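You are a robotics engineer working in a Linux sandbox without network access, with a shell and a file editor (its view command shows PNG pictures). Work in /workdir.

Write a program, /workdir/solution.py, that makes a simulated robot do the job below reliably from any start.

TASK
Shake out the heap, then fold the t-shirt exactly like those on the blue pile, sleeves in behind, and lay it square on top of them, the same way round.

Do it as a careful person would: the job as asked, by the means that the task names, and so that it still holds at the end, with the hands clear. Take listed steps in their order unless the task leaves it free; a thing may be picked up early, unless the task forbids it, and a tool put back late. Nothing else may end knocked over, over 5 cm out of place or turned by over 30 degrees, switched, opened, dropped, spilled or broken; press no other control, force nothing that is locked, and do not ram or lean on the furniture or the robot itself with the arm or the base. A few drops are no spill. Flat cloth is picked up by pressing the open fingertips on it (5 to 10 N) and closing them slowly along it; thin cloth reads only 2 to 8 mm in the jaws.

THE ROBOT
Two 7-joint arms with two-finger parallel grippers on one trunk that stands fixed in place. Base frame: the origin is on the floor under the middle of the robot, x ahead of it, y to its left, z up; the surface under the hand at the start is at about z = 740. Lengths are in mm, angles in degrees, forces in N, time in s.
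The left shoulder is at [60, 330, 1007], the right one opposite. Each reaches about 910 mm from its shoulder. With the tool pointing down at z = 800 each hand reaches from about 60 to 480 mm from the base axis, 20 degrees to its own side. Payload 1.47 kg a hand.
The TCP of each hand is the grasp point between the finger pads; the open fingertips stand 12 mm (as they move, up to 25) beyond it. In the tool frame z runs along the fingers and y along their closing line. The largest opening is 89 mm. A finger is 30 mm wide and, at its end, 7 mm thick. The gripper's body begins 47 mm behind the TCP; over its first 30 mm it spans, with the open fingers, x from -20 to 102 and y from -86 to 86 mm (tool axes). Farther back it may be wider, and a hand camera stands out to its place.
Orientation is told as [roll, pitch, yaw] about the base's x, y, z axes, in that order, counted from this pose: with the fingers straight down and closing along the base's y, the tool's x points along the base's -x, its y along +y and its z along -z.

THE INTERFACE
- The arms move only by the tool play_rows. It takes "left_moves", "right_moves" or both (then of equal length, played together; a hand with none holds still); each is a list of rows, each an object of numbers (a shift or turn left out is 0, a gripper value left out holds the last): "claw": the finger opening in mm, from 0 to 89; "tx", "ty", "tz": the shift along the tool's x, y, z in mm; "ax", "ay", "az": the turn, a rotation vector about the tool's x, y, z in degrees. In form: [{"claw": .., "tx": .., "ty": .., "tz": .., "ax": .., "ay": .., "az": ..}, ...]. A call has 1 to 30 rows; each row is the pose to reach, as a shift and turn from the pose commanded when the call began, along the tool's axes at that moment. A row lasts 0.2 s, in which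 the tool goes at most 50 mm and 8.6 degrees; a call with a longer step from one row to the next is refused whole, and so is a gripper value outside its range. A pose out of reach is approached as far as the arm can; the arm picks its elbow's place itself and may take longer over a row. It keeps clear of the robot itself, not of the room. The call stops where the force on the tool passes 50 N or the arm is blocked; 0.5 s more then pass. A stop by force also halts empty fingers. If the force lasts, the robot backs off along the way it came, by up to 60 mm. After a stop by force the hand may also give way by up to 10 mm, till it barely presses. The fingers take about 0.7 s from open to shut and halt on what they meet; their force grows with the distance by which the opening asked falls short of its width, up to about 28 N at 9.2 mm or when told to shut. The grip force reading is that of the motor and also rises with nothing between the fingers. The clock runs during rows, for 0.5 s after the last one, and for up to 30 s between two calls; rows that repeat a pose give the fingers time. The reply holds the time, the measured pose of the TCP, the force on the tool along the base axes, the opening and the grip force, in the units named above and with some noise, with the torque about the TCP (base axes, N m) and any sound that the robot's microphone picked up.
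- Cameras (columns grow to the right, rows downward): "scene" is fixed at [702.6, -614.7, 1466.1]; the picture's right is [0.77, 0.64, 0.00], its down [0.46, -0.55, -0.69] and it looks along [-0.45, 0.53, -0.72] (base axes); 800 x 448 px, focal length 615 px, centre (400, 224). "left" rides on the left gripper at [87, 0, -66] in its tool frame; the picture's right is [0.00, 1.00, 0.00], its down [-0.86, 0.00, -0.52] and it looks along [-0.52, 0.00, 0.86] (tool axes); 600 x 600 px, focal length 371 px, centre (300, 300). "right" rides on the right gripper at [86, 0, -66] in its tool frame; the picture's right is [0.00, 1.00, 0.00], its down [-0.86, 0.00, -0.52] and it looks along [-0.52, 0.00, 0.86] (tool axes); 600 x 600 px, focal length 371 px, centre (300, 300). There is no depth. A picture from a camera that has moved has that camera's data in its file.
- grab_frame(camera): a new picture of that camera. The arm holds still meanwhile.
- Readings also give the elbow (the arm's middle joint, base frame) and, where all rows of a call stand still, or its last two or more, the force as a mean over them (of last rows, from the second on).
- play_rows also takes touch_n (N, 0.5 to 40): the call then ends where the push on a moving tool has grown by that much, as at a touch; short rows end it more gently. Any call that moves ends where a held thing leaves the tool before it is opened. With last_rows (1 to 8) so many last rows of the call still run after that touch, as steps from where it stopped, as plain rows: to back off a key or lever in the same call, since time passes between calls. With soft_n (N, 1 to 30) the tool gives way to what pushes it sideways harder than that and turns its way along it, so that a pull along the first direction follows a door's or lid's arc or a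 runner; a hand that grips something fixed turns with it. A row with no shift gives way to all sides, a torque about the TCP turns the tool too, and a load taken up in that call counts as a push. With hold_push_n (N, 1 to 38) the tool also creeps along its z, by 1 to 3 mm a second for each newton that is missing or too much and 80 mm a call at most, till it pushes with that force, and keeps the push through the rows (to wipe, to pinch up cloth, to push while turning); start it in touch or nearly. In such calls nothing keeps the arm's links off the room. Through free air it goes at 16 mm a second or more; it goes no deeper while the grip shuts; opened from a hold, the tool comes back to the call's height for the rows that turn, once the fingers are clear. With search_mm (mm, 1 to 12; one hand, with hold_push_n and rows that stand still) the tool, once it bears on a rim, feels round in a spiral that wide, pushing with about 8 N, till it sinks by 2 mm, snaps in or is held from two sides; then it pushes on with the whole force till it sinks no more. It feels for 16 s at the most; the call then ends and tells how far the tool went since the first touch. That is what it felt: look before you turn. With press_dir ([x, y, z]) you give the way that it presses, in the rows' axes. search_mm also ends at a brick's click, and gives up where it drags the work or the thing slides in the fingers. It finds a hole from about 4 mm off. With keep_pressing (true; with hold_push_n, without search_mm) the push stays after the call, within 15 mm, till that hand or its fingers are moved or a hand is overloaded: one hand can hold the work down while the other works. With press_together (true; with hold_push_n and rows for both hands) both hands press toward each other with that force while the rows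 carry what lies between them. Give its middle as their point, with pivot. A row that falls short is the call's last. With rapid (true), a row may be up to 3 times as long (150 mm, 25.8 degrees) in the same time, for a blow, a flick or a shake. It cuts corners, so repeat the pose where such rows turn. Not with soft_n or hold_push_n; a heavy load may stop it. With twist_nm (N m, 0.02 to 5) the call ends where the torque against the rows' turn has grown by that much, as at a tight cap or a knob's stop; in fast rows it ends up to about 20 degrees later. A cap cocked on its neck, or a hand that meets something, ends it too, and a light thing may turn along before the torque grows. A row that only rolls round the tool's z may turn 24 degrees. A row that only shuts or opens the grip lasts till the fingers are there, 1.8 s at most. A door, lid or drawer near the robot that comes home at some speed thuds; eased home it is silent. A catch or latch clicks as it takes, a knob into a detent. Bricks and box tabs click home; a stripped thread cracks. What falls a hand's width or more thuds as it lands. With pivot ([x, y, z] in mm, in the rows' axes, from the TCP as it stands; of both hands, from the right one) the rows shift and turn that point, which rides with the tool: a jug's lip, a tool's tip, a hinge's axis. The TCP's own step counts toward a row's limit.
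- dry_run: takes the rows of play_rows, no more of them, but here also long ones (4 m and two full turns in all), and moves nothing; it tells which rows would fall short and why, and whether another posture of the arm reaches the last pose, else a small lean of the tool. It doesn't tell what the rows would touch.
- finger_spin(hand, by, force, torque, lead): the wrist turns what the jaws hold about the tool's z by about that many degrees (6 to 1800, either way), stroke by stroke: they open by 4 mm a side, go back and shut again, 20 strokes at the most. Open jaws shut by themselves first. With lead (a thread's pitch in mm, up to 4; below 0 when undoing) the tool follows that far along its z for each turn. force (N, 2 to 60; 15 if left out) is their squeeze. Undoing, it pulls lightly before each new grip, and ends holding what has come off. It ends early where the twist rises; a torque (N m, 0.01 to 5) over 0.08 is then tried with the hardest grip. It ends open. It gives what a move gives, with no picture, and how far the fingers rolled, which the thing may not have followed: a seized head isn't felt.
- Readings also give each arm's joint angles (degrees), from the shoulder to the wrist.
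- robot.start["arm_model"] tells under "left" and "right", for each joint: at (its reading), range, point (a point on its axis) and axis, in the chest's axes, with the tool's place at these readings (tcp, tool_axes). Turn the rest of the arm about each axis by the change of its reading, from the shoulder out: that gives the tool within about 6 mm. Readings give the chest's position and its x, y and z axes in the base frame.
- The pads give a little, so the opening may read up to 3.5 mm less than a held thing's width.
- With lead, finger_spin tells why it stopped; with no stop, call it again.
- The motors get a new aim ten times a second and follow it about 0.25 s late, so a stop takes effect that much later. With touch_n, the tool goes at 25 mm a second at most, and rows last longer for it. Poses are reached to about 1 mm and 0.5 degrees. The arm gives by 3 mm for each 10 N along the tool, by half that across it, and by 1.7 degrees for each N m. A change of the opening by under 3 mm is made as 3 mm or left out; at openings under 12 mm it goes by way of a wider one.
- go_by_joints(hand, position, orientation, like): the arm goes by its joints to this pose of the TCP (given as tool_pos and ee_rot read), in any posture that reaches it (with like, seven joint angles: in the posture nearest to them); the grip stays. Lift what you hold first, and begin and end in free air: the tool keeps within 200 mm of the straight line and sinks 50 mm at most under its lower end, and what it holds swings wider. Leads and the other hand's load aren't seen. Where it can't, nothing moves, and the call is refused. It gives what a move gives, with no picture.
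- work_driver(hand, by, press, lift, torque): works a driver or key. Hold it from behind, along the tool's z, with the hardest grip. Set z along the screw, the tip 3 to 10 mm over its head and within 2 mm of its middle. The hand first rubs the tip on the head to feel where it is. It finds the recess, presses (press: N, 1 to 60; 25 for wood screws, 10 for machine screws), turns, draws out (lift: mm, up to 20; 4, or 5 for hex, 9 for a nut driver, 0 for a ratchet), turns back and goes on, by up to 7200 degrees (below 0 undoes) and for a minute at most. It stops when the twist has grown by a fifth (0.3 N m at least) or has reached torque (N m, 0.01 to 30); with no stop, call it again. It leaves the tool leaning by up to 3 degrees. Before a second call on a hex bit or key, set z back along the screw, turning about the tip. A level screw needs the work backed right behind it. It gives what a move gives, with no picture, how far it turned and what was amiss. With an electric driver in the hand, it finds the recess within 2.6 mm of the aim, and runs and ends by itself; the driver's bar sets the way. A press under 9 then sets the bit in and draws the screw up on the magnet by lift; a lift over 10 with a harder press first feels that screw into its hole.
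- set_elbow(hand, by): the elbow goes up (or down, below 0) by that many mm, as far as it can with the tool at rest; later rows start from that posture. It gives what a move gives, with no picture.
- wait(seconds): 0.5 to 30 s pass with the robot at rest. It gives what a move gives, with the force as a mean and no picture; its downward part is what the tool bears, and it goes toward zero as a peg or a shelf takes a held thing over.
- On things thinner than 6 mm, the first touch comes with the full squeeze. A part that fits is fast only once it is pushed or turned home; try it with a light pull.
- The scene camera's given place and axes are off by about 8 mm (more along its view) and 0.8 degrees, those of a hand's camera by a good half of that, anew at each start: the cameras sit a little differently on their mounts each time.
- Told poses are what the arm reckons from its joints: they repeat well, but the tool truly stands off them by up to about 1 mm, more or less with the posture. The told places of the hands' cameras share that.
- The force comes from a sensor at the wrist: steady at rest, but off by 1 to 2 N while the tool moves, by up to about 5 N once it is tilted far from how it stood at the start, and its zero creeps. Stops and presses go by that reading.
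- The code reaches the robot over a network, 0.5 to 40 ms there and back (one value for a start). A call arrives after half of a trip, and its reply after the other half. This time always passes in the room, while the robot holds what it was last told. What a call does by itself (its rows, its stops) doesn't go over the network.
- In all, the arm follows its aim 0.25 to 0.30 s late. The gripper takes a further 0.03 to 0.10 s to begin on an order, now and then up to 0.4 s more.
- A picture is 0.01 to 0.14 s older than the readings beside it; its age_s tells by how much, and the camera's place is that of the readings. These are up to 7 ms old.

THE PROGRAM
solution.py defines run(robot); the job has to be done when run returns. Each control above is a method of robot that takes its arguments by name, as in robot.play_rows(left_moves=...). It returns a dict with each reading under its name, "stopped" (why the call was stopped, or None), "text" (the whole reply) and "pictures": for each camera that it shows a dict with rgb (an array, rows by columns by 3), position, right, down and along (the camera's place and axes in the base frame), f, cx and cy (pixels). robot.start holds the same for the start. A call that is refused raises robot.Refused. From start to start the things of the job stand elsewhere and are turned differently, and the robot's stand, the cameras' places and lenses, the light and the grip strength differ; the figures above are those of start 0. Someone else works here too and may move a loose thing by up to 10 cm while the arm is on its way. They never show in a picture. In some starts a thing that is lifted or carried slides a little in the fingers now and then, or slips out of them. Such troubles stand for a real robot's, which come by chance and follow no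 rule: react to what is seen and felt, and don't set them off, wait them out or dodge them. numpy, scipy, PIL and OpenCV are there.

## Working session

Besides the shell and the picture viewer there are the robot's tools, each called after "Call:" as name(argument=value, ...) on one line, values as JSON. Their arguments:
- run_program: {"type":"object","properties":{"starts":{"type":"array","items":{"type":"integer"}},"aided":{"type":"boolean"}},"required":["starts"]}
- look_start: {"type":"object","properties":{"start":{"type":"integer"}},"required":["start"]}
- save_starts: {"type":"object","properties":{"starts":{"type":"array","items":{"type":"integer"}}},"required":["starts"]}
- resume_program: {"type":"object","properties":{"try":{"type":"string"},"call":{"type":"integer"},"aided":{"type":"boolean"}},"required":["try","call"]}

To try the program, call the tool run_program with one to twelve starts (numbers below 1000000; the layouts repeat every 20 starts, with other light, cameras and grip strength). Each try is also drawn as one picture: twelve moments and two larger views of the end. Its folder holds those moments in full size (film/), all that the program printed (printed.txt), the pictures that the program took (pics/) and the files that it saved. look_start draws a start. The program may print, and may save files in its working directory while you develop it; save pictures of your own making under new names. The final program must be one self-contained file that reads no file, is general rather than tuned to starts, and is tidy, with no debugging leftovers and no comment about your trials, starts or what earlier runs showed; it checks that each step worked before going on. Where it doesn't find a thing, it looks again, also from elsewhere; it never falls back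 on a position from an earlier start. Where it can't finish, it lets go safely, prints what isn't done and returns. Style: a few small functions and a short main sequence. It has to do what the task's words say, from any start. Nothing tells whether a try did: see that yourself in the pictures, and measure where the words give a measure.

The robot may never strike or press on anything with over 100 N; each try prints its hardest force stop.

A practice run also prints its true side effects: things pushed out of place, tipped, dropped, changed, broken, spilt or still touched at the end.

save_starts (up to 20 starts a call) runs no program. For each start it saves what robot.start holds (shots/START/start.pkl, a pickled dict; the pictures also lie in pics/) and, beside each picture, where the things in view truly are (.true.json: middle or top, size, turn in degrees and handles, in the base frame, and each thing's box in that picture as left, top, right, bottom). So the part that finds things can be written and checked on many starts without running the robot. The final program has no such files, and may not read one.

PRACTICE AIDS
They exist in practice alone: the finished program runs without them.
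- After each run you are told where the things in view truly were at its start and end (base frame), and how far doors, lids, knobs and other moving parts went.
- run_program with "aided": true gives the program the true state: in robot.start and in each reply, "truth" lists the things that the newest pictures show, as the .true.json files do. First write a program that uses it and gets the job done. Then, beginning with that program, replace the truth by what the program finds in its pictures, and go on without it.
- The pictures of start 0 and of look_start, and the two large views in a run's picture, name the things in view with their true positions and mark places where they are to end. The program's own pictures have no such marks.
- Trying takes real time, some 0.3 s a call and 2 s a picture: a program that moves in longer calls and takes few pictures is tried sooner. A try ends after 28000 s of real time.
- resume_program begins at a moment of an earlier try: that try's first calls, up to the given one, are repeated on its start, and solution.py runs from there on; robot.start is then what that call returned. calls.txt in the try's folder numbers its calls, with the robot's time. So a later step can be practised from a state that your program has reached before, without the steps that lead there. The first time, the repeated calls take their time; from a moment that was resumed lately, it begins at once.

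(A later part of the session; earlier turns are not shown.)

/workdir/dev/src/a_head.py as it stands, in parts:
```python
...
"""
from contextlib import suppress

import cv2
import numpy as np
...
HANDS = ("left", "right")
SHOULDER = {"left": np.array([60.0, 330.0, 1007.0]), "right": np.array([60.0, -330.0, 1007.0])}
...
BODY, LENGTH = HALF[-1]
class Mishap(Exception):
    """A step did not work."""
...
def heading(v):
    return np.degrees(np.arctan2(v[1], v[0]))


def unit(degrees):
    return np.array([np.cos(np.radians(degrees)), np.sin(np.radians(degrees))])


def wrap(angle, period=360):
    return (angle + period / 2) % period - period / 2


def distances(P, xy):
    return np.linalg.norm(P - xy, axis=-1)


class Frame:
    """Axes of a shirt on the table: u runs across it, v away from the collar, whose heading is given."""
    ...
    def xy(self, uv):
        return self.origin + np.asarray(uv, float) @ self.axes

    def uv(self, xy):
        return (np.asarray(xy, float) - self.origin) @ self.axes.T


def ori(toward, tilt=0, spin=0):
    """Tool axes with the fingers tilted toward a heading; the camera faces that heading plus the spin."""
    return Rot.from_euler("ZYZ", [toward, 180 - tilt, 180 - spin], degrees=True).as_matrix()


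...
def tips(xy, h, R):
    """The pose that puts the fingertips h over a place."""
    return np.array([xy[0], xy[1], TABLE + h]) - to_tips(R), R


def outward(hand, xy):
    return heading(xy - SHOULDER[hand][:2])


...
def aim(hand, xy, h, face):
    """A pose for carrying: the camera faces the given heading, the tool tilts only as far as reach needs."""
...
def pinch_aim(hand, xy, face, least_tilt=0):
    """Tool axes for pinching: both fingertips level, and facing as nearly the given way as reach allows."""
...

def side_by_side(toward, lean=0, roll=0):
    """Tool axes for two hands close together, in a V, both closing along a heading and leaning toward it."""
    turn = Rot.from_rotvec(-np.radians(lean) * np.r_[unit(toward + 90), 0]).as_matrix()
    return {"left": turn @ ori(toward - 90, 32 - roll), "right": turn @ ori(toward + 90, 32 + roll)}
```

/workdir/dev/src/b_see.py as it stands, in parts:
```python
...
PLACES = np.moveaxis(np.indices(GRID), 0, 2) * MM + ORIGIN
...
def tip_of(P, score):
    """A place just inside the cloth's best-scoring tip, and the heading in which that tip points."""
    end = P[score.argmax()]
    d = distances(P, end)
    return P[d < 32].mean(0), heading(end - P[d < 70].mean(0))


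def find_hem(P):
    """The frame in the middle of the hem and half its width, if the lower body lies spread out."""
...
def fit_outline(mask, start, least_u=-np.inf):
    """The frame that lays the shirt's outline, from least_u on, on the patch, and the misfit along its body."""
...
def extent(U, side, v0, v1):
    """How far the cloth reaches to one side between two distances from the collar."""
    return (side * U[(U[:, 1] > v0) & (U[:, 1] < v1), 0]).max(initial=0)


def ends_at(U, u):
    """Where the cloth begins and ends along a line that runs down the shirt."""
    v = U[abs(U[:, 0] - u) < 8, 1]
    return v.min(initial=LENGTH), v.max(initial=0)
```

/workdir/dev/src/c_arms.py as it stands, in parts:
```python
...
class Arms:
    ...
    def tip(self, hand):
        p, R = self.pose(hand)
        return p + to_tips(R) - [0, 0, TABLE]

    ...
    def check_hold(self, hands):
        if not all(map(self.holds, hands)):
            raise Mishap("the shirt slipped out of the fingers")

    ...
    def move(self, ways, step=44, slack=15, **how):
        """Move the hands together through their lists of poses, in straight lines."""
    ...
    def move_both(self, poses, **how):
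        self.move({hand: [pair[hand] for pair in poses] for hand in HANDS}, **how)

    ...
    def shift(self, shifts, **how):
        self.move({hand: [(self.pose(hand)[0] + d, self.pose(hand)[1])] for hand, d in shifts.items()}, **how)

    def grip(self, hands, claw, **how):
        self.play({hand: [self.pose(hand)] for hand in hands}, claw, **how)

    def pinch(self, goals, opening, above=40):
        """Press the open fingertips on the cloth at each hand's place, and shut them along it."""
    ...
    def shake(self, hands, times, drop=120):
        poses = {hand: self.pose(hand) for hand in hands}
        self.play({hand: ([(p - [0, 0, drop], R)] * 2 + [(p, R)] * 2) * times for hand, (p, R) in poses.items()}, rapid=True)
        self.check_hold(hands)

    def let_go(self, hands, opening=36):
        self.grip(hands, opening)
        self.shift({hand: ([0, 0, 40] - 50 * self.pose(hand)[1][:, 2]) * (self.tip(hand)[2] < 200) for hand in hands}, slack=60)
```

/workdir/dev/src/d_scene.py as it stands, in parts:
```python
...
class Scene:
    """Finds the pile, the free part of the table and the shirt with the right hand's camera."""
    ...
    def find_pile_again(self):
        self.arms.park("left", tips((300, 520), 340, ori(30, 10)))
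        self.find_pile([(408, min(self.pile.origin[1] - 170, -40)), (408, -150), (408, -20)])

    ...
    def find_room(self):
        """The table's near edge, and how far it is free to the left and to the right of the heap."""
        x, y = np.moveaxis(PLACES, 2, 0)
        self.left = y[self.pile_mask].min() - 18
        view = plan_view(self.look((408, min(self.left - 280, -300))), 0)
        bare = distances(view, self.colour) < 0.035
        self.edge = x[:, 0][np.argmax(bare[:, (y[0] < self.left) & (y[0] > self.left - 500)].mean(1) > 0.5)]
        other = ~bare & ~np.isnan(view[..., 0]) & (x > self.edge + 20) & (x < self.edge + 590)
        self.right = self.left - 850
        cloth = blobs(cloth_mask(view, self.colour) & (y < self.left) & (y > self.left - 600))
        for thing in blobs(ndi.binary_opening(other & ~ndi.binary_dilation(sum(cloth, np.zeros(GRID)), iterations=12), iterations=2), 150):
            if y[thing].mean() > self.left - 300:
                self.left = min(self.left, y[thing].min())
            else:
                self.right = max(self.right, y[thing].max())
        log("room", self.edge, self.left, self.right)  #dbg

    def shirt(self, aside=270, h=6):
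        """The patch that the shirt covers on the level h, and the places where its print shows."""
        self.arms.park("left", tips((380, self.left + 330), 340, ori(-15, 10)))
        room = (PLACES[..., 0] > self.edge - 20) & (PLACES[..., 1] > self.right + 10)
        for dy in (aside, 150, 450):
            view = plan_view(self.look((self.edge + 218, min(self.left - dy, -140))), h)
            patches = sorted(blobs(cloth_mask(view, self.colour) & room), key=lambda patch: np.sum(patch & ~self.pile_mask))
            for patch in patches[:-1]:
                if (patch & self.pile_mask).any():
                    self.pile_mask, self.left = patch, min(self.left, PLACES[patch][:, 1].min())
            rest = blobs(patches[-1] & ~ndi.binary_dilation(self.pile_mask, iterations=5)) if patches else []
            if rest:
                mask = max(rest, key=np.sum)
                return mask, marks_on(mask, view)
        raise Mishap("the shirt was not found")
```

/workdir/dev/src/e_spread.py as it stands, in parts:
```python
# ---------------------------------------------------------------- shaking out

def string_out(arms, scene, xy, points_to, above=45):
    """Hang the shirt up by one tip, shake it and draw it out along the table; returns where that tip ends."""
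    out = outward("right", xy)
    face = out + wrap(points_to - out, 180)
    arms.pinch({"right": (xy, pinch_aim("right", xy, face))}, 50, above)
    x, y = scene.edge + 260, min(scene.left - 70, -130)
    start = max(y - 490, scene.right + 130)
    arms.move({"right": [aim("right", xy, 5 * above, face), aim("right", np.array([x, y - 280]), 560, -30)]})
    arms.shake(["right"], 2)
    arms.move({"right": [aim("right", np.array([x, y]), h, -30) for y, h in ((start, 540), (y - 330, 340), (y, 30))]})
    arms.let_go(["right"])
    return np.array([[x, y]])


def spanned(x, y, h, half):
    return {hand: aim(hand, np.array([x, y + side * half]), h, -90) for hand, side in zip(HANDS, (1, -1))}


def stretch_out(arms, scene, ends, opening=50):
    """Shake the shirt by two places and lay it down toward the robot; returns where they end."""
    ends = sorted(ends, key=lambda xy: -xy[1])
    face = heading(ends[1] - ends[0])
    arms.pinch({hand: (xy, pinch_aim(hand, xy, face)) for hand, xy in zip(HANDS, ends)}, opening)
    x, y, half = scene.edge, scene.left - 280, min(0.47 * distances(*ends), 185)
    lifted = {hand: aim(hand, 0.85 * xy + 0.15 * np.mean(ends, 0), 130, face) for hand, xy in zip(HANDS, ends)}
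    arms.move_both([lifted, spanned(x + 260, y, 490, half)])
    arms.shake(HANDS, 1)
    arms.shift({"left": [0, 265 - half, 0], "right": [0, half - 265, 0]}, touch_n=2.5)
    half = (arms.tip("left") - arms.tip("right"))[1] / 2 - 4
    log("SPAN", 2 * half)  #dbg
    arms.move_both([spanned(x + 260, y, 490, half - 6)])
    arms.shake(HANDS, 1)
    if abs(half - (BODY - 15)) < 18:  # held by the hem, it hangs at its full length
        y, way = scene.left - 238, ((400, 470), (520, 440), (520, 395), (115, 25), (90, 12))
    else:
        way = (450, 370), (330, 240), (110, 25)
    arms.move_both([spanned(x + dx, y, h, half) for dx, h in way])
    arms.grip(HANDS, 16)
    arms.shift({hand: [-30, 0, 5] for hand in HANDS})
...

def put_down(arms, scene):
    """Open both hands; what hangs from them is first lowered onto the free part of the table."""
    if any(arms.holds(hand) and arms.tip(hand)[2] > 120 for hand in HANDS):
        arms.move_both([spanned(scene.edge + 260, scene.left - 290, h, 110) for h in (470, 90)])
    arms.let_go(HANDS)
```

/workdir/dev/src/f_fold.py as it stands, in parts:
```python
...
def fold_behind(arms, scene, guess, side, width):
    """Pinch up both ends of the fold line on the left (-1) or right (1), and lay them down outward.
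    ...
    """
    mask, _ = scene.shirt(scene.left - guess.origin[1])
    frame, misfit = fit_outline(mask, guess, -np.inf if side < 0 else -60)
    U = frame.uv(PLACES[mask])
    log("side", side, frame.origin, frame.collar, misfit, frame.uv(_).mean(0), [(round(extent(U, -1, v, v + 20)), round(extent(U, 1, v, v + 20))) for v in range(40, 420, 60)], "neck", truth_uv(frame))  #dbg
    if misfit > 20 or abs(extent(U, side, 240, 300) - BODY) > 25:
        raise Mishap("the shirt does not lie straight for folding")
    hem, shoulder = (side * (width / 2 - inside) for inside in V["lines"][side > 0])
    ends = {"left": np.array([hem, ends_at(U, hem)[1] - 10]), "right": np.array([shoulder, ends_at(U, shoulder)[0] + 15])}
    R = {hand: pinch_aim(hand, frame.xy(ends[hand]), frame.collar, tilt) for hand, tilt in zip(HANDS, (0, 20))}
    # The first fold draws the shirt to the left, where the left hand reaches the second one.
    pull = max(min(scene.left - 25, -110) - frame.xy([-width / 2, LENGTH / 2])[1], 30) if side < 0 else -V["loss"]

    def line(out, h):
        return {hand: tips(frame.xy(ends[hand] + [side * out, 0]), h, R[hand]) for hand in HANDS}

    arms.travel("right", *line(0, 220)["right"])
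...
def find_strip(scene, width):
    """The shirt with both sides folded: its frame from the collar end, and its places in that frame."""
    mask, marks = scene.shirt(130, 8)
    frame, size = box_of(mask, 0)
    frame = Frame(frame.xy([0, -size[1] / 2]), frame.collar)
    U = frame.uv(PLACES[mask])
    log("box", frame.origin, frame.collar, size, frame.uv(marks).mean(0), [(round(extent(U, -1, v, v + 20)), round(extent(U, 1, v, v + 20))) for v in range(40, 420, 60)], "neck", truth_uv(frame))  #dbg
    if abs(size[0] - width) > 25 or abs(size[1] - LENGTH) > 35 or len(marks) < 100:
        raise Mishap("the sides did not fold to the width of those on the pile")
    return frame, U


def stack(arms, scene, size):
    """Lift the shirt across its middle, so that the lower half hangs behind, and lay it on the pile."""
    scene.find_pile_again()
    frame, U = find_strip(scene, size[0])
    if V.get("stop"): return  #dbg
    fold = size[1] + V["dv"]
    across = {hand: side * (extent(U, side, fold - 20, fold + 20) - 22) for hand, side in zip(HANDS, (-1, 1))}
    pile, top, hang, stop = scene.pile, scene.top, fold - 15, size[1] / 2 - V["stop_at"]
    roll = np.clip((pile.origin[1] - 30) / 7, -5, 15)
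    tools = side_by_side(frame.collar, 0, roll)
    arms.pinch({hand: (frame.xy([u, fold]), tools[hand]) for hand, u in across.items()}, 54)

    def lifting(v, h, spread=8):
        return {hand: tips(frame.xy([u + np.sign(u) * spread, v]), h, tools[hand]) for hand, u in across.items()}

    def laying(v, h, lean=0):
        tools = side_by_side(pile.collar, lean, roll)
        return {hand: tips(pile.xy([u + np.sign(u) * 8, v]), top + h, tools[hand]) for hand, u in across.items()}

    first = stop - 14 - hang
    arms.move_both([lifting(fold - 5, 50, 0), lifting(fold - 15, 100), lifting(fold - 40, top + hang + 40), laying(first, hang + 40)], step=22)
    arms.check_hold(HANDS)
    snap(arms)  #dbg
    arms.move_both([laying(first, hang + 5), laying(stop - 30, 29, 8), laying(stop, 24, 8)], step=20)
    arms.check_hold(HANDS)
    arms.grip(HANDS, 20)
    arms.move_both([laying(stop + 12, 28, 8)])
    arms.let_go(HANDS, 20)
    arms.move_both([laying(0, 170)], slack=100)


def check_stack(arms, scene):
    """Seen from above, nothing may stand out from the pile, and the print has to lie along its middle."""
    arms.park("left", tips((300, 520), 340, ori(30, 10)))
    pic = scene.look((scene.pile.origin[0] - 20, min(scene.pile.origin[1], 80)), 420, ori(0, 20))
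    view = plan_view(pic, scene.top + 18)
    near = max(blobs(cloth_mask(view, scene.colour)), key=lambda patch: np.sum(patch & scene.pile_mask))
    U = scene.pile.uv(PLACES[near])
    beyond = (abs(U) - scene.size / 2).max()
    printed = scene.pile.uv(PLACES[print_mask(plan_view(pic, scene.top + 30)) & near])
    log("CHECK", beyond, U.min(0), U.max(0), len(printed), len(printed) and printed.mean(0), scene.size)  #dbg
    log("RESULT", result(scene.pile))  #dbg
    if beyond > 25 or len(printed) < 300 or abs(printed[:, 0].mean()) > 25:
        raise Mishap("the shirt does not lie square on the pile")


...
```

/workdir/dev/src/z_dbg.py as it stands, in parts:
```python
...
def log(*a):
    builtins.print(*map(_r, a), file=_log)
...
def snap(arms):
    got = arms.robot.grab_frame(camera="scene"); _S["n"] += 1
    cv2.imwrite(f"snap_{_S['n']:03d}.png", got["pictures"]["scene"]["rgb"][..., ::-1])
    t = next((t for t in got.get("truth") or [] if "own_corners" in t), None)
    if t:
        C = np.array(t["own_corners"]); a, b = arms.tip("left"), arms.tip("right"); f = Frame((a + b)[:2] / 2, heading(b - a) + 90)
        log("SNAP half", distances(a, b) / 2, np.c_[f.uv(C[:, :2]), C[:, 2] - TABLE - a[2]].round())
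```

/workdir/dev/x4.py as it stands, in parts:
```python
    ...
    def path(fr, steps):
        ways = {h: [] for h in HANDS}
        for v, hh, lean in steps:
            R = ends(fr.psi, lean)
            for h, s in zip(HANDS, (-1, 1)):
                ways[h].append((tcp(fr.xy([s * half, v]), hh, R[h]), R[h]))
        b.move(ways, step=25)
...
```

View /tmp/m.png

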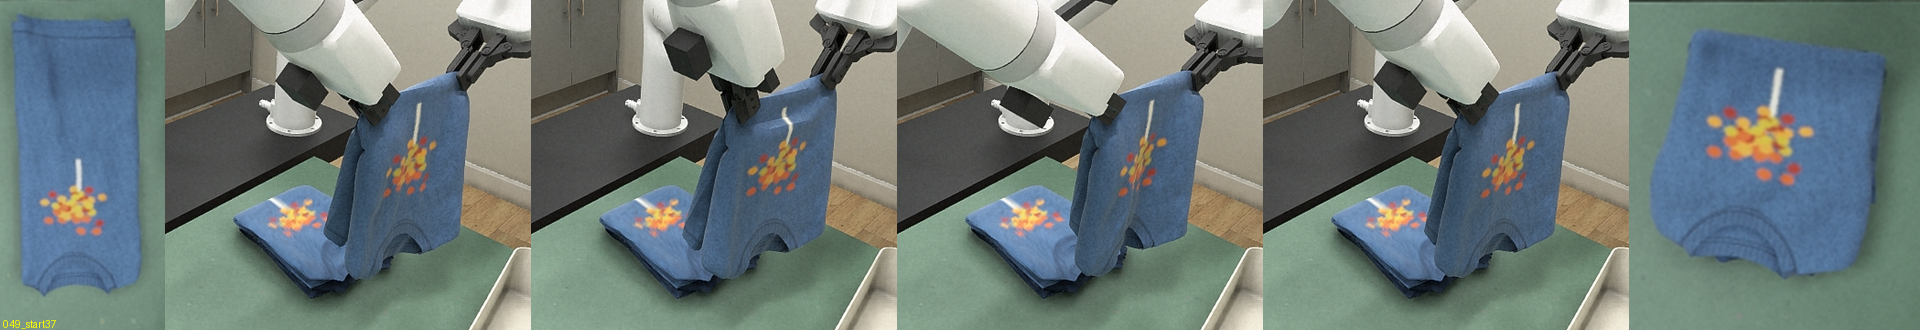

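```bash
cd /workdir; python3 - <<'E'
def sub(f, a, b, n=1):
    s = open(f).read(); assert a in s, (f, a); open(f, 'w').write(s.replace(a, b, n))
A='dev/src/a_head.py'; D='dev/src/d_scene.py'; F='dev/src/f_fold.py'
sub(A, '''def side_by_side(toward, lean=0, roll=0):''', '''def side_by_side(toward, roll, tilt=32, lean=0):''')
sub(A, '''ori(toward - 90, 32 - roll), "right": turn @ ori(toward + 90, 32 + roll)}''', '''ori(toward - 90, tilt - roll), "right": turn @ ori(toward + 90, tilt + roll)}''')
sub(D, '''        log("room"''', '''        self.near = max(self.edge + 60, 272)  # as near to the robot as the hands lay things down
        log("room"''')
sub(D, "self.edge + 218", "self.near + 128")
s=open('dev/src/e_spread.py').read()
open('dev/src/e_spread.py','w').write('''# ---------------------------------------------------------------- shaking out

def string_out(arms, scene, xy, points_to, above):
    """Hang the shirt up by one tip, shake it and draw it out along the table; returns where that tip ends."""
    out = outward("right", xy)
    face = out + wrap(points_to - out, 180)
    arms.pinch({"right": (xy, pinch_aim("right", xy, face))}, 50, above)
    x, y = scene.near + 170, min(scene.left - 70, -130)
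    start = max(y - 490, scene.right + 130)
    arms.move({"right": [aim("right", xy, 4 * above + 70, face), aim("right", np.array([x, y - 280]), 560, -30)]})
    arms.shake(["right"], 2)
    arms.move({"right": [aim("right", np.array([x, y]), h, -30) for y, h in ((start, 540), (y - 330, 340), (y, 30))]})
    arms.let_go(["right"])
    return np.array([[x, y]])


def spanned(x, y, h, half, face=-90):
    return {hand: aim(hand, np.array([x, y + side * half]), h, face) for hand, side in zip(HANDS, (1, -1))}


def stretch_out(arms, scene, ends, opening):
    """Shake the shirt by two places (the left hand's first) and lay it down toward the robot; returns where they end."""
    turn = wrap(heading(ends[1] - ends[0]) + 90)
    face = max(turn, -35) - 90
    arms.pinch({hand: (xy, pinch_aim(hand, xy, face)) for hand, xy in zip(HANDS, ends)}, opening)
    lifted = {hand: aim(hand, 0.85 * xy + 0.15 * np.mean(ends, 0), 130, face) for hand, xy in zip(HANDS, ends)}
    x, y, half, face = scene.near, scene.left - 290, min(0.47 * distances(*ends), 185), face - turn
    arms.move_both([lifted, spanned(x + 170, y, 490, half, face)])
    arms.shake(HANDS, 1)
    arms.shift({"left": [0, 265 - half, 0], "right": [0, half - 265, 0]}, touch_n=2.5)
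    half = (arms.tip("left") - arms.tip("right"))[1] / 2 - 4
    log("SPAN", 2 * half, turn)  #dbg
    arms.move_both([spanned(x + 170, y, 490, half - 6, face)])
    arms.shake(HANDS, 1)
    by_hem = abs(half - (BODY - 15)) < 15
    y = scene.left - max(half + 45, 238)
    way = ((310, 470), (425, 440), (425, 395), (25, 25), (0, 12)) if by_hem else ((360, 370), (240, 240), (20, 25))
    arms.move_both([spanned(x + dx, y, h, half, face) for dx, h in way])
    if by_hem:  # the half open fingers wipe the hem's edge flat
        arms.grip(HANDS, 16)
        arms.shift({hand: [-30, 0, 5] for hand in HANDS})
    arms.let_go(HANDS)
    return np.array([[x, y + side * half] for side in (1, -1)])


def holds_by_hem(P, face_up, frame, half):
    """Pairs of places by which to hold a shirt whose hem lies spread, the most promising first."""
    U = frame.uv(P)
    corner = {side: frame.xy([side * (half - 14), -10]) for side in (1, -1)}
    yield (corner[-1], corner[1]) if face_up else (corner[1], corner[-1])  # held so, it lands face up
    for side in sorted(corner, key=lambda side: -corner[side][1]):  # held by a side, it lands with its hem in reach
        u = side * (half - 25)
        yield corner[side], frame.xy([u, max(ends_at(U, u)[0] + 20, -350)])
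    yield from permutations(tip_of(P, U @ [side, -0.3])[0] for side in (1, -1))


def holds_by_apex(P):
    """After a stretch along a diagonal: the corner that hung down, with its neighbour along the hem or the shoulders."""
    apex = tip_of(P, P[:, 0])[0]
    ends = [tip_of(P, P @ [-0.3, side])[0] for side in (1, -1)]
    thin, thick = sorted(ends, key=lambda end: np.sum(distances(P, end) < 110))
    chord = Frame(thin, heading(thin - apex))
    U = chord.uv(P) * [-np.sign(chord.uv(thick)[0]), 1]
    bulge = [U[abs(U[:, 1] - v) < 6, 0].max(initial=-99) for v in np.linspace(0.3, 1, 8) * distances(thin, apex)]
    log("chord", distances(thin, apex), bulge)  #dbg
    along_hem = 1.1 * BODY < distances(thin, apex) < 2 * BODY and 0 < min(bulge) and max(bulge) < 35
    return [sorted([end, apex], key=lambda xy: -xy[1]) for end in ((thin, thick) if along_hem else (thick, thin))]


def can_hold(ends):
    """Whether the left hand can take the first place while the right hand takes the second."""
    way = ends[0] - ends[1]
    return abs(wrap(heading(way) - 90)) < 108 and np.linalg.norm(way) > 190 and distances(ends[0], SHOULDER["left"][:2]) < 845


def lies_open(mask):
    """The shirt's frame, if it lies open with its collar away from the robot."""
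    frame, misfit = fit_outline(mask, Frame(PLACES[mask].mean(0) + [LENGTH / 2, 0], 0))
    U = frame.uv(PLACES[mask])
    sleeves = [extent(U, side, 85, 115) for side in (1, -1)]
    lengths = [ends_at(U, u)[1] for u in (-130, 0, 130)]
    log("open", misfit, sleeves, lengths)  #dbg
    return frame if misfit < 14 and min(sleeves) > BODY and LENGTH - 40 < min(lengths) and np.ptp(lengths) < 28 else None


def regrasp(arms, scene, P, face_up, held, stretches):
    """Shake the shirt once more, by the places that bring it nearest to lying open; returns where they end."""
    far = tip_of(P, distances(P, held.mean(0)))
    hem = find_hem(P) if 0 < stretches < 7 else None
    holds = []
    if hem:
        holds = holds_by_hem(P, face_up, *hem)
    elif 0 < stretches < 3:
        holds = holds_by_apex(P)
    elif stretches == 0 and distances(far[0], held[0]) > 330:
        holds = [(tip_of(P, distances(P, far[0]))[0], far[0])]
    holds = list(holds); pick = next((k for k, e in enumerate(holds) if can_hold(e)), None)  #dbg
    log("STATE", "s" if pick is None else ("HTTV V"[pick] if hem else "Rr"[pick] if stretches else "S"), face_up, hem and (hem[0].origin.round(), round(hem[0].collar), round(hem[1])))  #dbg
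    for ends in filter(can_hold, holds):
        return stretch_out(arms, scene, ends, 40 if hem else 50)
    return string_out(arms, scene, *far, 70 if stretches < 0 else 45)


def shake_out(arms, scene):
    """Regrasp and shake the shirt until it lies open and face up, with its collar away from the robot."""
    stretches = -1  # how often it was stretched since it was strung out; below 0 while it is a heap
    for count in range(STEPS):
        mask, marks = scene.shirt()
        face_up = len(marks) > 100
        frame = lies_open(mask) if stretches > 0 and face_up else None
        if frame:
            return frame
        P = scene.free(PLACES[mask])
        if stretches < 0:
            held = P.mean(0, keepdims=True) + min(30 * count, 150) * unit(137 * count)  # another tip at each try
        try:
            held = regrasp(arms, scene, P, face_up, held, stretches)
            stretches = max(stretches, 0) + 1 if len(held) == 2 else 0
        except Mishap as trouble:
            log("MISHAP", trouble)  #dbg
            put_down(arms, scene)
            stretches = -1
    raise Mishap("the shirt does not come to lie open")


'''+s[s.index("def put_down"):].replace("scene.edge + 260","scene.near + 170"))
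sub('dev/src/e_spread.py','"HTTV V"','"HTTVV"')
sub(A, "from contextlib import suppress\n", "from contextlib import suppress\nfrom itertools import permutations\n")
s=open(D).read().rstrip("\n")
open(D,'w').write(s+'''

    def free(self, P):
        """Those of the places at which the fingers have room."""
        room = (P[:, 0] > self.edge + 12) & (P[:, 1] < self.left - 20)
        return P[room] if room.sum() > 500 else P


''')
s=open(F).read()
i=s.index("def stack("); j=s.index("def check_stack")
s=s[:i]+'''def stack(arms, scene, size):
    """Lift the shirt across its middle, so that the lower half hangs behind, and lay it on the pile."""
    scene.find_pile_again()
    frame, U = find_strip(scene, size[0])
    if V.get("stop"): return  #dbg
    fold = size[1] + V["dv"]
    across = {hand: side * (extent(U, side, fold - 20, fold + 20) - 22) for hand, side in zip(HANDS, (-1, 1))}
    pile, top, hang, stop = scene.pile, scene.top, fold - 15, size[1] / 2 - V["stop_at"]
    roll = np.clip((pile.origin[1] - 30) / 7, -5, V["roll"])
    tools = side_by_side(frame.collar, roll)
    arms.pinch({hand: (frame.xy([u, fold]), tools[hand]) for hand, u in across.items()}, 54)

    def holding(on, v, h, tilt=32, lean=0, spread=8):
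        tools = side_by_side(on.collar, roll, tilt, lean)
        return {hand: tips(on.xy([u + np.sign(u) * spread, v]), h, tools[hand]) for hand, u in across.items()}

    # While the shirt hangs, the fingers tilt further inward, which keeps its side folds shut.
    first, shut = stop - 14 - hang, 32 + V["cup"]
    arms.move_both([holding(frame, fold - 5, 50, spread=0), holding(frame, fold - 15, 100, shut),
                    holding(frame, fold - 40, top + hang + 40, shut), holding(pile, first, top + hang + 40, shut)], step=22)
    arms.check_hold(HANDS)
    snap(arms)  #dbg
    arms.move_both([holding(pile, first, top + hang + 5, shut), holding(pile, stop - 90, top + 89, shut, 5),
                    holding(pile, stop - 30, top + 29, lean=8), holding(pile, stop, top + 24, lean=8)], step=20)
    arms.check_hold(HANDS)
    arms.grip(HANDS, 20)
    arms.move_both([holding(pile, stop + 12, top + 28, lean=8)])
    arms.let_go(HANDS, 20)
    arms.move_both([holding(pile, 0, top + 170)], slack=100)


'''+s[j:]
s=s.replace("ends_at(U, hem)[1] - 10","ends_at(U, hem)[1] - V[\"inset\"]").replace("abs(size[0] - width) > 25 or","abs(size[0] - width + 15) > 30 or")
open(F,'w').write(s)
E
sed -i 's/self.edge, self.left, self.right = \(.*\)$/self.edge, self.left, self.right = \1; self.near = max(self.edge + 60, 272)/' /tmp/h.py dev/res.py
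cat > /tmp/x.py <<'E'
import os
RUN = int(os.path.basename(os.getcwd())[:3])
V = dict(open=32, H=(150, 115), loss=5, slope=1, lines=((13, 16), (15, 10)), dv=8, stop_at=16, cup=15, roll=15, inset=12)
def _run(robot):
    arms = Arms(robot); scene = Scene(arms); size = scene.size
    if STAGE < 1:
        mask, marks = scene.shirt(); log("side -1 [0, -336]")
        regrasp(arms, scene, scene.free(PLACES[mask]), True, np.zeros((2, 2)), 3)
    frame = Frame([650, -336], 0) if STAGE < 2 else Frame([641, -235], 0)
    for side in (-1, 1)[max(STAGE - 1, 0):]:
        frame = fold_behind(arms, scene, frame, side, size[0])
    stack(arms, scene, size)
    if not V.get('stop'): check_stack(arms, scene)
E
cat > /tmp/s.py <<'E'
STAGE={50: 0, 51: 1}[RUN]
V.update({50: dict(), 51: dict(inset=25)}[RUN]); log(V)
E
python3 dev/build.py /tmp/h.py /tmp/x.py /tmp/s.py
```

```text
779 lines
```

Call:
resume_program(try="035_start37", call=89, aided=true)

```text
start 37: the program ran to its end; ended at 380 s after 82 calls; force stops 0; side effects: none; picture: runs/050_start37/film.png
truly, at the start (base frame, mm): blue painting t-shirt middle [518.0, -241.0, 772.0], its own corners (two of the hem, then the upper outer ends) [[439.0, -245.0, 741.0], [511.0, -236.0, 741.0], [567.0, -339.0, 741.0], [463.0, -164.0, 741.0]], the middle of its top edge [602.0, -263.0, 745.0], 20% lying open; folded painting t-shirt middle [372.0, 12.0, 771.0], turned -97.0 degrees; folded painting t-shirt middle [382.0, 9.0, 750.0], turned -99.0 degrees; washing basket middle [796.0, 51.0, 782.0], turned 98.0 degrees
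truly, at the end (base frame, mm): blue painting t-shirt middle [358.0, 11.0, 796.0], its own corners (two of the hem, then the upper outer ends) [[423.0, 59.0, 786.0], [415.0, -36.0, 796.0], [423.0, -6.0, 782.0], [410.0, 13.0, 794.0]], the middle of its top edge [475.0, -1.0, 783.0], 31% lying open; folded painting t-shirt middle [372.0, 12.0, 771.0], turned -97.0 degrees; folded painting t-shirt middle [382.0, 9.0, 750.0], turned -99.0 degrees
```

Call:
resume_program(try="035_start37", call=89, aided=true)

```text
start 37: the program ran to its end; ended at 325 s after 60 calls; force stops 0; side effects: none; picture: runs/051_start37/film.png
truly, at the start (base frame, mm): blue painting t-shirt middle [518.0, -241.0, 772.0], its own corners (two of the hem, then the upper outer ends) [[439.0, -245.0, 741.0], [511.0, -236.0, 741.0], [567.0, -339.0, 741.0], [463.0, -164.0, 741.0]], the middle of its top edge [602.0, -263.0, 745.0], 20% lying open; folded painting t-shirt middle [372.0, 12.0, 771.0], turned -97.0 degrees; folded painting t-shirt middle [382.0, 9.0, 750.0], turned -99.0 degrees; washing basket middle [796.0, 51.0, 782.0], turned 98.0 degrees
truly, at the end (base frame, mm): blue painting t-shirt middle [361.0, 11.0, 796.0], its own corners (two of the hem, then the upper outer ends) [[423.0, 86.0, 797.0], [411.0, -49.0, 791.0], [418.0, -9.0, 783.0], [412.0, 24.0, 798.0]], the middle of its top edge [473.0, -18.0, 783.0], 33% lying open; folded painting t-shirt middle [372.0, 12.0, 771.0], turned -97.0 degrees; folded painting t-shirt middle [382.0, 9.0, 750.0], turned -99.0 degrees
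```

```bash
cd /workdir; python3 dev/show.py 050_start37 051_start37; for r in 050 051; do grep -v "^#\|^fit\|^pile\|UNTW" runs/${r}_start37/log.txt | sed 's/\.0\b//g' | cut -c1-260; done
```

```text
{'open': 32, 'H': [150, 115], 'loss': 5, 'slope': 1, 'lines': [[13, 16], [15, 10]], 'dv': 8, 'stop_at': 16, 'cup': 15, 'roll': 15, 'inset': 12}
side -1 [0, -336]
hem 0.98
STATE H True [[221, -330], 0, 146]
SPAN 283.61 -0.39
side -1 [670.46, -350.7] -1.55 5.78 [1.61, 144.71] [[165, 161], [188, 191], [166, 194], [157, 156], [155, 155], [155, 157], [158, 158]] neck [-3, 11]
side 1 [681.25, -214.23] -2.42 5.69 [2.48, 140.81] [[82, 176], [80, 245], [82, 209], [79, 156], [78, 159], [78, 159], [73, 161]] neck [-6, 12]
box [691.53, -225.14] -1.96 [163.92, 429.54] [7.54, 141.73] [[81, 81], [82, 81], [80, 81], [78, 81], [79, 81], [80, 81], [74, 81]] neck [-3, 14]
SNAP half 64.04 [[-44, 21, -179], [39, 8, -172], [8, 12, -171], [-15, 14, -142]]
CHECK 12.42 [-105.54, -116.79] [103.99, 123.52] 626 [11.66, 20.56] [186.25, 227.2]
RESULT {'corners': [[82, 119], [108, -96], [-109, -85], [-80, 115]], 'neck': [0, -104], 'own': [[-53, -45], [42, -49], [12, -53], [-6, -38]], 'top': 820, 'est': [[-0, 2], 0]}
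{'open': 32, 'H': [150, 115], 'loss': 5, 'slope': 1, 'lines': [[13, 16], [15, 10]], 'dv': 8, 'stop_at': 16, 'cup': 15, 'roll': 15, 'inset': 25}
side -1 [643.7, -335.89] 0.02 9.01 [6.16, 139.8] [[166, 158], [178, 234], [158, 198], [152, 152], [152, 152], [156, 150], [160, 150]] neck [0, 9]
side 1 [652.42, -214.66] -2.23 7.72 [3.36, 136.22] [[91, 172], [89, 244], [88, 206], [88, 153], [88, 157], [87, 159], [85, 157]] neck [-0, 14]
box [664, -218] 0 [176, 432] [11.75, 134.98] [[86, 88], [88, 88], [86, 88], [88, 88], [88, 86], [86, 84], [84, 80]] neck [5, 16]
SNAP half 73.33 [[-71, 19, -168], [53, 19, -178], [15, 17, -169], [-28, 17, -149]]
CHECK 18.19 [-106.96, -113.26] [111.53, 123.17] 613 [19.2, 12.61] [186.68, 228.41]
RESULT {'corners': [[86, 116], [112, -97], [-98, -96], [-91, 110]], 'neck': [17, -104], 'own': [[-80, -42], [56, -46], [15, -48], [-17, -38]], 'top': 818, 'est': [[-1, 1], 0]}
```

View /tmp/m.png

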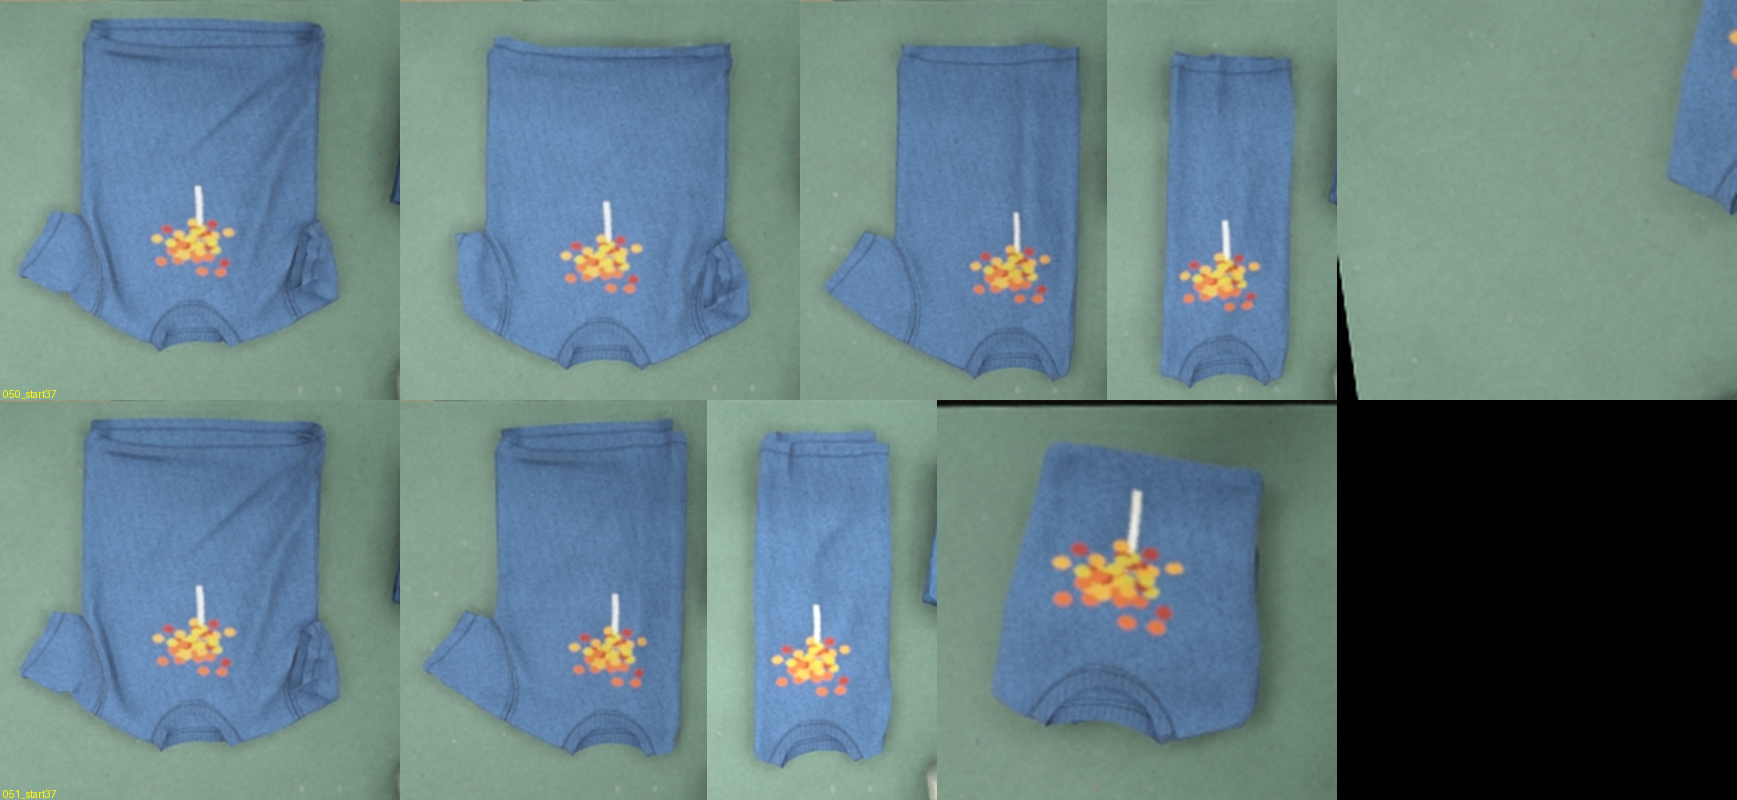

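```bash
cd /workdir; wc -l dev/src/*; cat dev/src/a_head.py dev/src/b_see.py
```

```text
  118 dev/src/a_head.py
  114 dev/src/b_see.py
  111 dev/src/c_arms.py
  106 dev/src/d_scene.py
  132 dev/src/e_spread.py
  121 dev/src/f_fold.py
   54 dev/src/z_dbg.py
  756 total
"""Shake out a heaped T-shirt, fold it like those on the pile and lay it on top of them.

Places on the table are (x, y) in the base frame; heights (h) are those of the fingertips over the table.
"""
from contextlib import suppress
from itertools import permutations

import cv2
import numpy as np
from scipy import ndimage as ndi
from scipy.optimize import least_squares, minimize
from scipy.spatial.transform import Rotation as Rot

HANDS = ("left", "right")
SHOULDER = {"left": np.array([60.0, 330.0, 1007.0]), "right": np.array([60.0, -330.0, 1007.0])}
DOWN = np.diag([-1.0, 1.0, -1.0])
TABLE = 740.0
# Plan views of the table: the place of their first cell, their size in cells, and mm per cell.
ORIGIN, GRID, MM = np.array([150.0, -950.0]), (380, 680), 2.0
# The outline of a T-shirt lying open, as (across, down from the collar).
HALF = [(0, 12), (54, 0), (136, 45), (235, 105), (192, 182), (160, 172), (160, 428)]
OUTLINE = np.array(HALF + [(-u, v) for u, v in HALF[:0:-1]], float)
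BODY, LENGTH = HALF[-1]


class Mishap(Exception):
    """A step did not work."""


class Missed(Mishap):
    """The fingers shut on nothing; the shirt still lies as it did."""


# ---------------------------------------------------------------- geometry

def heading(v):
    return np.degrees(np.arctan2(v[1], v[0]))


def unit(degrees):
    return np.array([np.cos(np.radians(degrees)), np.sin(np.radians(degrees))])


def wrap(angle, period=360):
    return (angle + period / 2) % period - period / 2


def distances(P, xy):
    return np.linalg.norm(P - xy, axis=-1)


class Frame:
    """Axes of a shirt on the table: u runs across it, v away from the collar, whose heading is given."""

    def __init__(self, origin, collar):
        self.origin, self.collar = np.array(origin, float), collar
        self.axes = np.array([unit(collar - 90), -unit(collar)])

    def xy(self, uv):
        return self.origin + np.asarray(uv, float) @ self.axes

    def uv(self, xy):
        return (np.asarray(xy, float) - self.origin) @ self.axes.T


def ori(toward, tilt=0, spin=0):
    """Tool axes with the fingers tilted toward a heading; the camera faces that heading plus the spin."""
    return Rot.from_euler("ZYZ", [toward, 180 - tilt, 180 - spin], degrees=True).as_matrix()


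def to_tips(R):
    """From the TCP to where the shut fingertips meet the table: with their lower corner, if they tilt."""
    return 25 * R[:, 2] - 13 * np.clip(4 * R[2, 0], -1, 1) * R[:, 0]


def tips(xy, h, R):
    """The pose that puts the fingertips h over a place."""
    return np.array([xy[0], xy[1], TABLE + h]) - to_tips(R), R


def outward(hand, xy):
    return heading(xy - SHOULDER[hand][:2])


def in_reach(hand, p, R, limit=622):
    flange = p - 247 * R[:, 2] - SHOULDER[hand]
    along = flange @ R[:, 2]
    return np.hypot(along, np.linalg.norm(flange - along * R[:, 2]) - 76) < limit


def aim(hand, xy, h, face):
    """A pose for carrying: the camera faces the given heading, the tool tilts only as far as reach needs."""
    out = outward(hand, xy)
    for tilt in range(0, 66, 2):
        pose = tips(xy, h, ori(out, tilt, face - out))
        if in_reach(hand, *pose):
            return pose
    raise Mishap(f"a place is out of the {hand} hand's reach")


def pinch_aim(hand, xy, face, least_tilt=0):
    """Tool axes for pinching: both fingertips level, and facing as nearly the given way as reach allows."""
    out = outward(hand, xy)
    face = out + wrap(face - out)
    for k in np.linspace(0, 1, 6):
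        for tilt in range(least_tilt, int(31 + 15 * k), 2):
            R = ori(face + k * (out - face), tilt)
            if in_reach(hand, *tips(xy, 0, R), 628):
                return R
    raise Mishap(f"a part of the shirt is out of the {hand} hand's reach")


def side_by_side(toward, roll, tilt=32, lean=0):
    """Tool axes for two hands close together, in a V, both closing along a heading and leaning toward it."""
    turn = Rot.from_rotvec(-np.radians(lean) * np.r_[unit(toward + 90), 0]).as_matrix()
    return {"left": turn @ ori(toward - 90, tilt - roll), "right": turn @ ori(toward + 90, tilt + roll)}


# ---------------------------------------------------------------- pictures

def project(pic, P):
    d = P - pic["position"]
    depth = np.maximum(d @ pic["along"], 1e-6)
    return np.array([pic["cx"] + pic["f"] * (d @ pic["right"]) / depth, pic["cy"] + pic["f"] * (d @ pic["down"]) / depth])


def corrected(pic, error):
    """A picture's data, put right for the turn and shift of the camera on its mount."""
    axes = np.array([pic["right"], pic["down"], pic["along"]])
    right, down, along = Rot.from_rotvec(error[:3], degrees=True).as_matrix() @ axes
    return dict(pic, position=pic["position"] + error[3:6] @ axes, right=right, down=down, along=along)


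PLACES = np.moveaxis(np.indices(GRID), 0, 2) * MM + ORIGIN


def plan_view(pic, h=6.0):
    """The shares of red, green and blue on the level h, as seen from straight above; NaN where unseen."""
    u, v = project(pic, np.dstack([PLACES, np.full(GRID, TABLE + h)])).astype("f4") - 0.5
    rgb = cv2.GaussianBlur(pic["rgb"].astype("f4") + 1, (0, 0), 0.7)
    rgb = cv2.remap(rgb, u, v, cv2.INTER_LINEAR, borderValue=(np.nan,) * 3)
    total = rgb.sum(2, keepdims=True)
    return rgb / np.where(total > 45, total, np.nan)


def print_mask(view):
    return view[..., 0] - view[..., 2] > 0.2


def cloth_mask(view, table):
    """Where the view is bluer than the table's colour, or shows the print."""
    red, green, blue = np.moveaxis(view - table, 2, 0)
    printed = ndi.binary_closing(ndi.binary_dilation(print_mask(view)), iterations=3)
    return ndi.binary_opening(ndi.binary_fill_holes((blue - green > 0.085) | printed))


def marks_on(mask, view):
    """The places on a patch of cloth that are far less blue than the rest of it."""
    blueness = view[..., 2] - view[..., 0]
    return PLACES[ndi.binary_erosion(mask, iterations=3) & (blueness < np.nanmedian(blueness[mask]) / 2)]


def blobs(mask, least=1500):
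    labels, _ = ndi.label(mask)
    return [labels == k for k in np.flatnonzero(np.bincount(labels.ravel()) > least) if k]


def box_of(mask, collar):
    """The frame in the middle of a patch's tightest rectangle, near the given heading, and its size."""
    P = PLACES[mask]
    middle, _, angle = cv2.minAreaRect(P.astype("f4"))
    frame = Frame(middle, collar + wrap(angle - collar, 90))
    return frame, np.ptp(frame.uv(P), axis=0)


def tip_of(P, score):
    """A place just inside the cloth's best-scoring tip, and the heading in which that tip points."""
    end = P[score.argmax()]
    d = distances(P, end)
    return P[d < 32].mean(0), heading(end - P[d < 70].mean(0))


def find_hem(P):
    """The frame in the middle of the hem and half its width, if the lower body lies spread out."""
    best, found = 0.84, None
    for down in range(0, 360, 10):
        a, b = (P[(P @ unit(down + side)).argmax()] for side in (45, -45))
        half = np.linalg.norm(a - b) / 2
        frame = Frame((a + b) / 2, heading(a - b) + 90)
        u, v = frame.uv(P).T
        inside = np.sum((v > -150) & (v < 5) & (abs(u) < BODY + 5)) * MM ** 2
        overlap = inside / (2 * BODY * 150 + np.sum(v > -150) * MM ** 2 - inside)
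        if 0.85 * BODY < half < 1.1 * BODY and overlap > best:
            best, found = overlap, (frame, half)
    log("hem", best)  #dbg
    return found


def fit_outline(mask, start, least_u=-np.inf):
    """The frame that lays the shirt's outline, from least_u on, on the patch, and the misfit along its body."""
    depth = (ndi.distance_transform_edt(~mask) - ndi.distance_transform_edt(mask)) * MM
    ring = np.vstack([np.linspace(a, b, int(distances(a, b) / 8), endpoint=False)
                      for a, b in zip(OUTLINE, np.roll(OUTLINE, -1, 0))])
    ring = ring[(ring[:, 0] > least_u) & (ring[:, 1] < LENGTH - 35)]  # the hem's edge may be turned over

    def frame(x):
        return Frame(Frame(x[:2], x[2] / 4).xy([0, -LENGTH / 2]), x[2] / 4)

    def misfit(x):
        return ndi.map_coordinates(depth, ((frame(x).xy(ring) - ORIGIN) / MM).T, order=1, mode="nearest")

    x = np.r_[start.xy([0, LENGTH / 2]), 4 * start.collar]
    for softness in (20, 6):
        simplex = x + np.vstack([np.zeros(3), 20 * np.eye(3)])
        x = minimize(lambda x: np.log1p((misfit(x) / softness) ** 2).mean(), x, method="Nelder-Mead",
                     options=dict(initial_simplex=simplex, xatol=0.3, fatol=1e-4)).x
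    body = (abs(ring[:, 0]) < 110) | (ring[:, 1] > 230)
    log("fit", frame(x).origin, frame(x).collar, np.percentile(abs(misfit(x)[body]), [50, 80, 90, 95, 100]))  #dbg
    return frame(x), np.percentile(abs(misfit(x)[body]), 90)


def extent(U, side, v0, v1):
    """How far the cloth reaches to one side between two distances from the collar."""
    return (side * U[(U[:, 1] > v0) & (U[:, 1] < v1), 0]).max(initial=0)


def ends_at(U, u):
    """Where the cloth begins and ends along a line that runs down the shirt."""
    v = U[abs(U[:, 0] - u) < 8, 1]
    return v.min(initial=LENGTH), v.max(initial=0)
```

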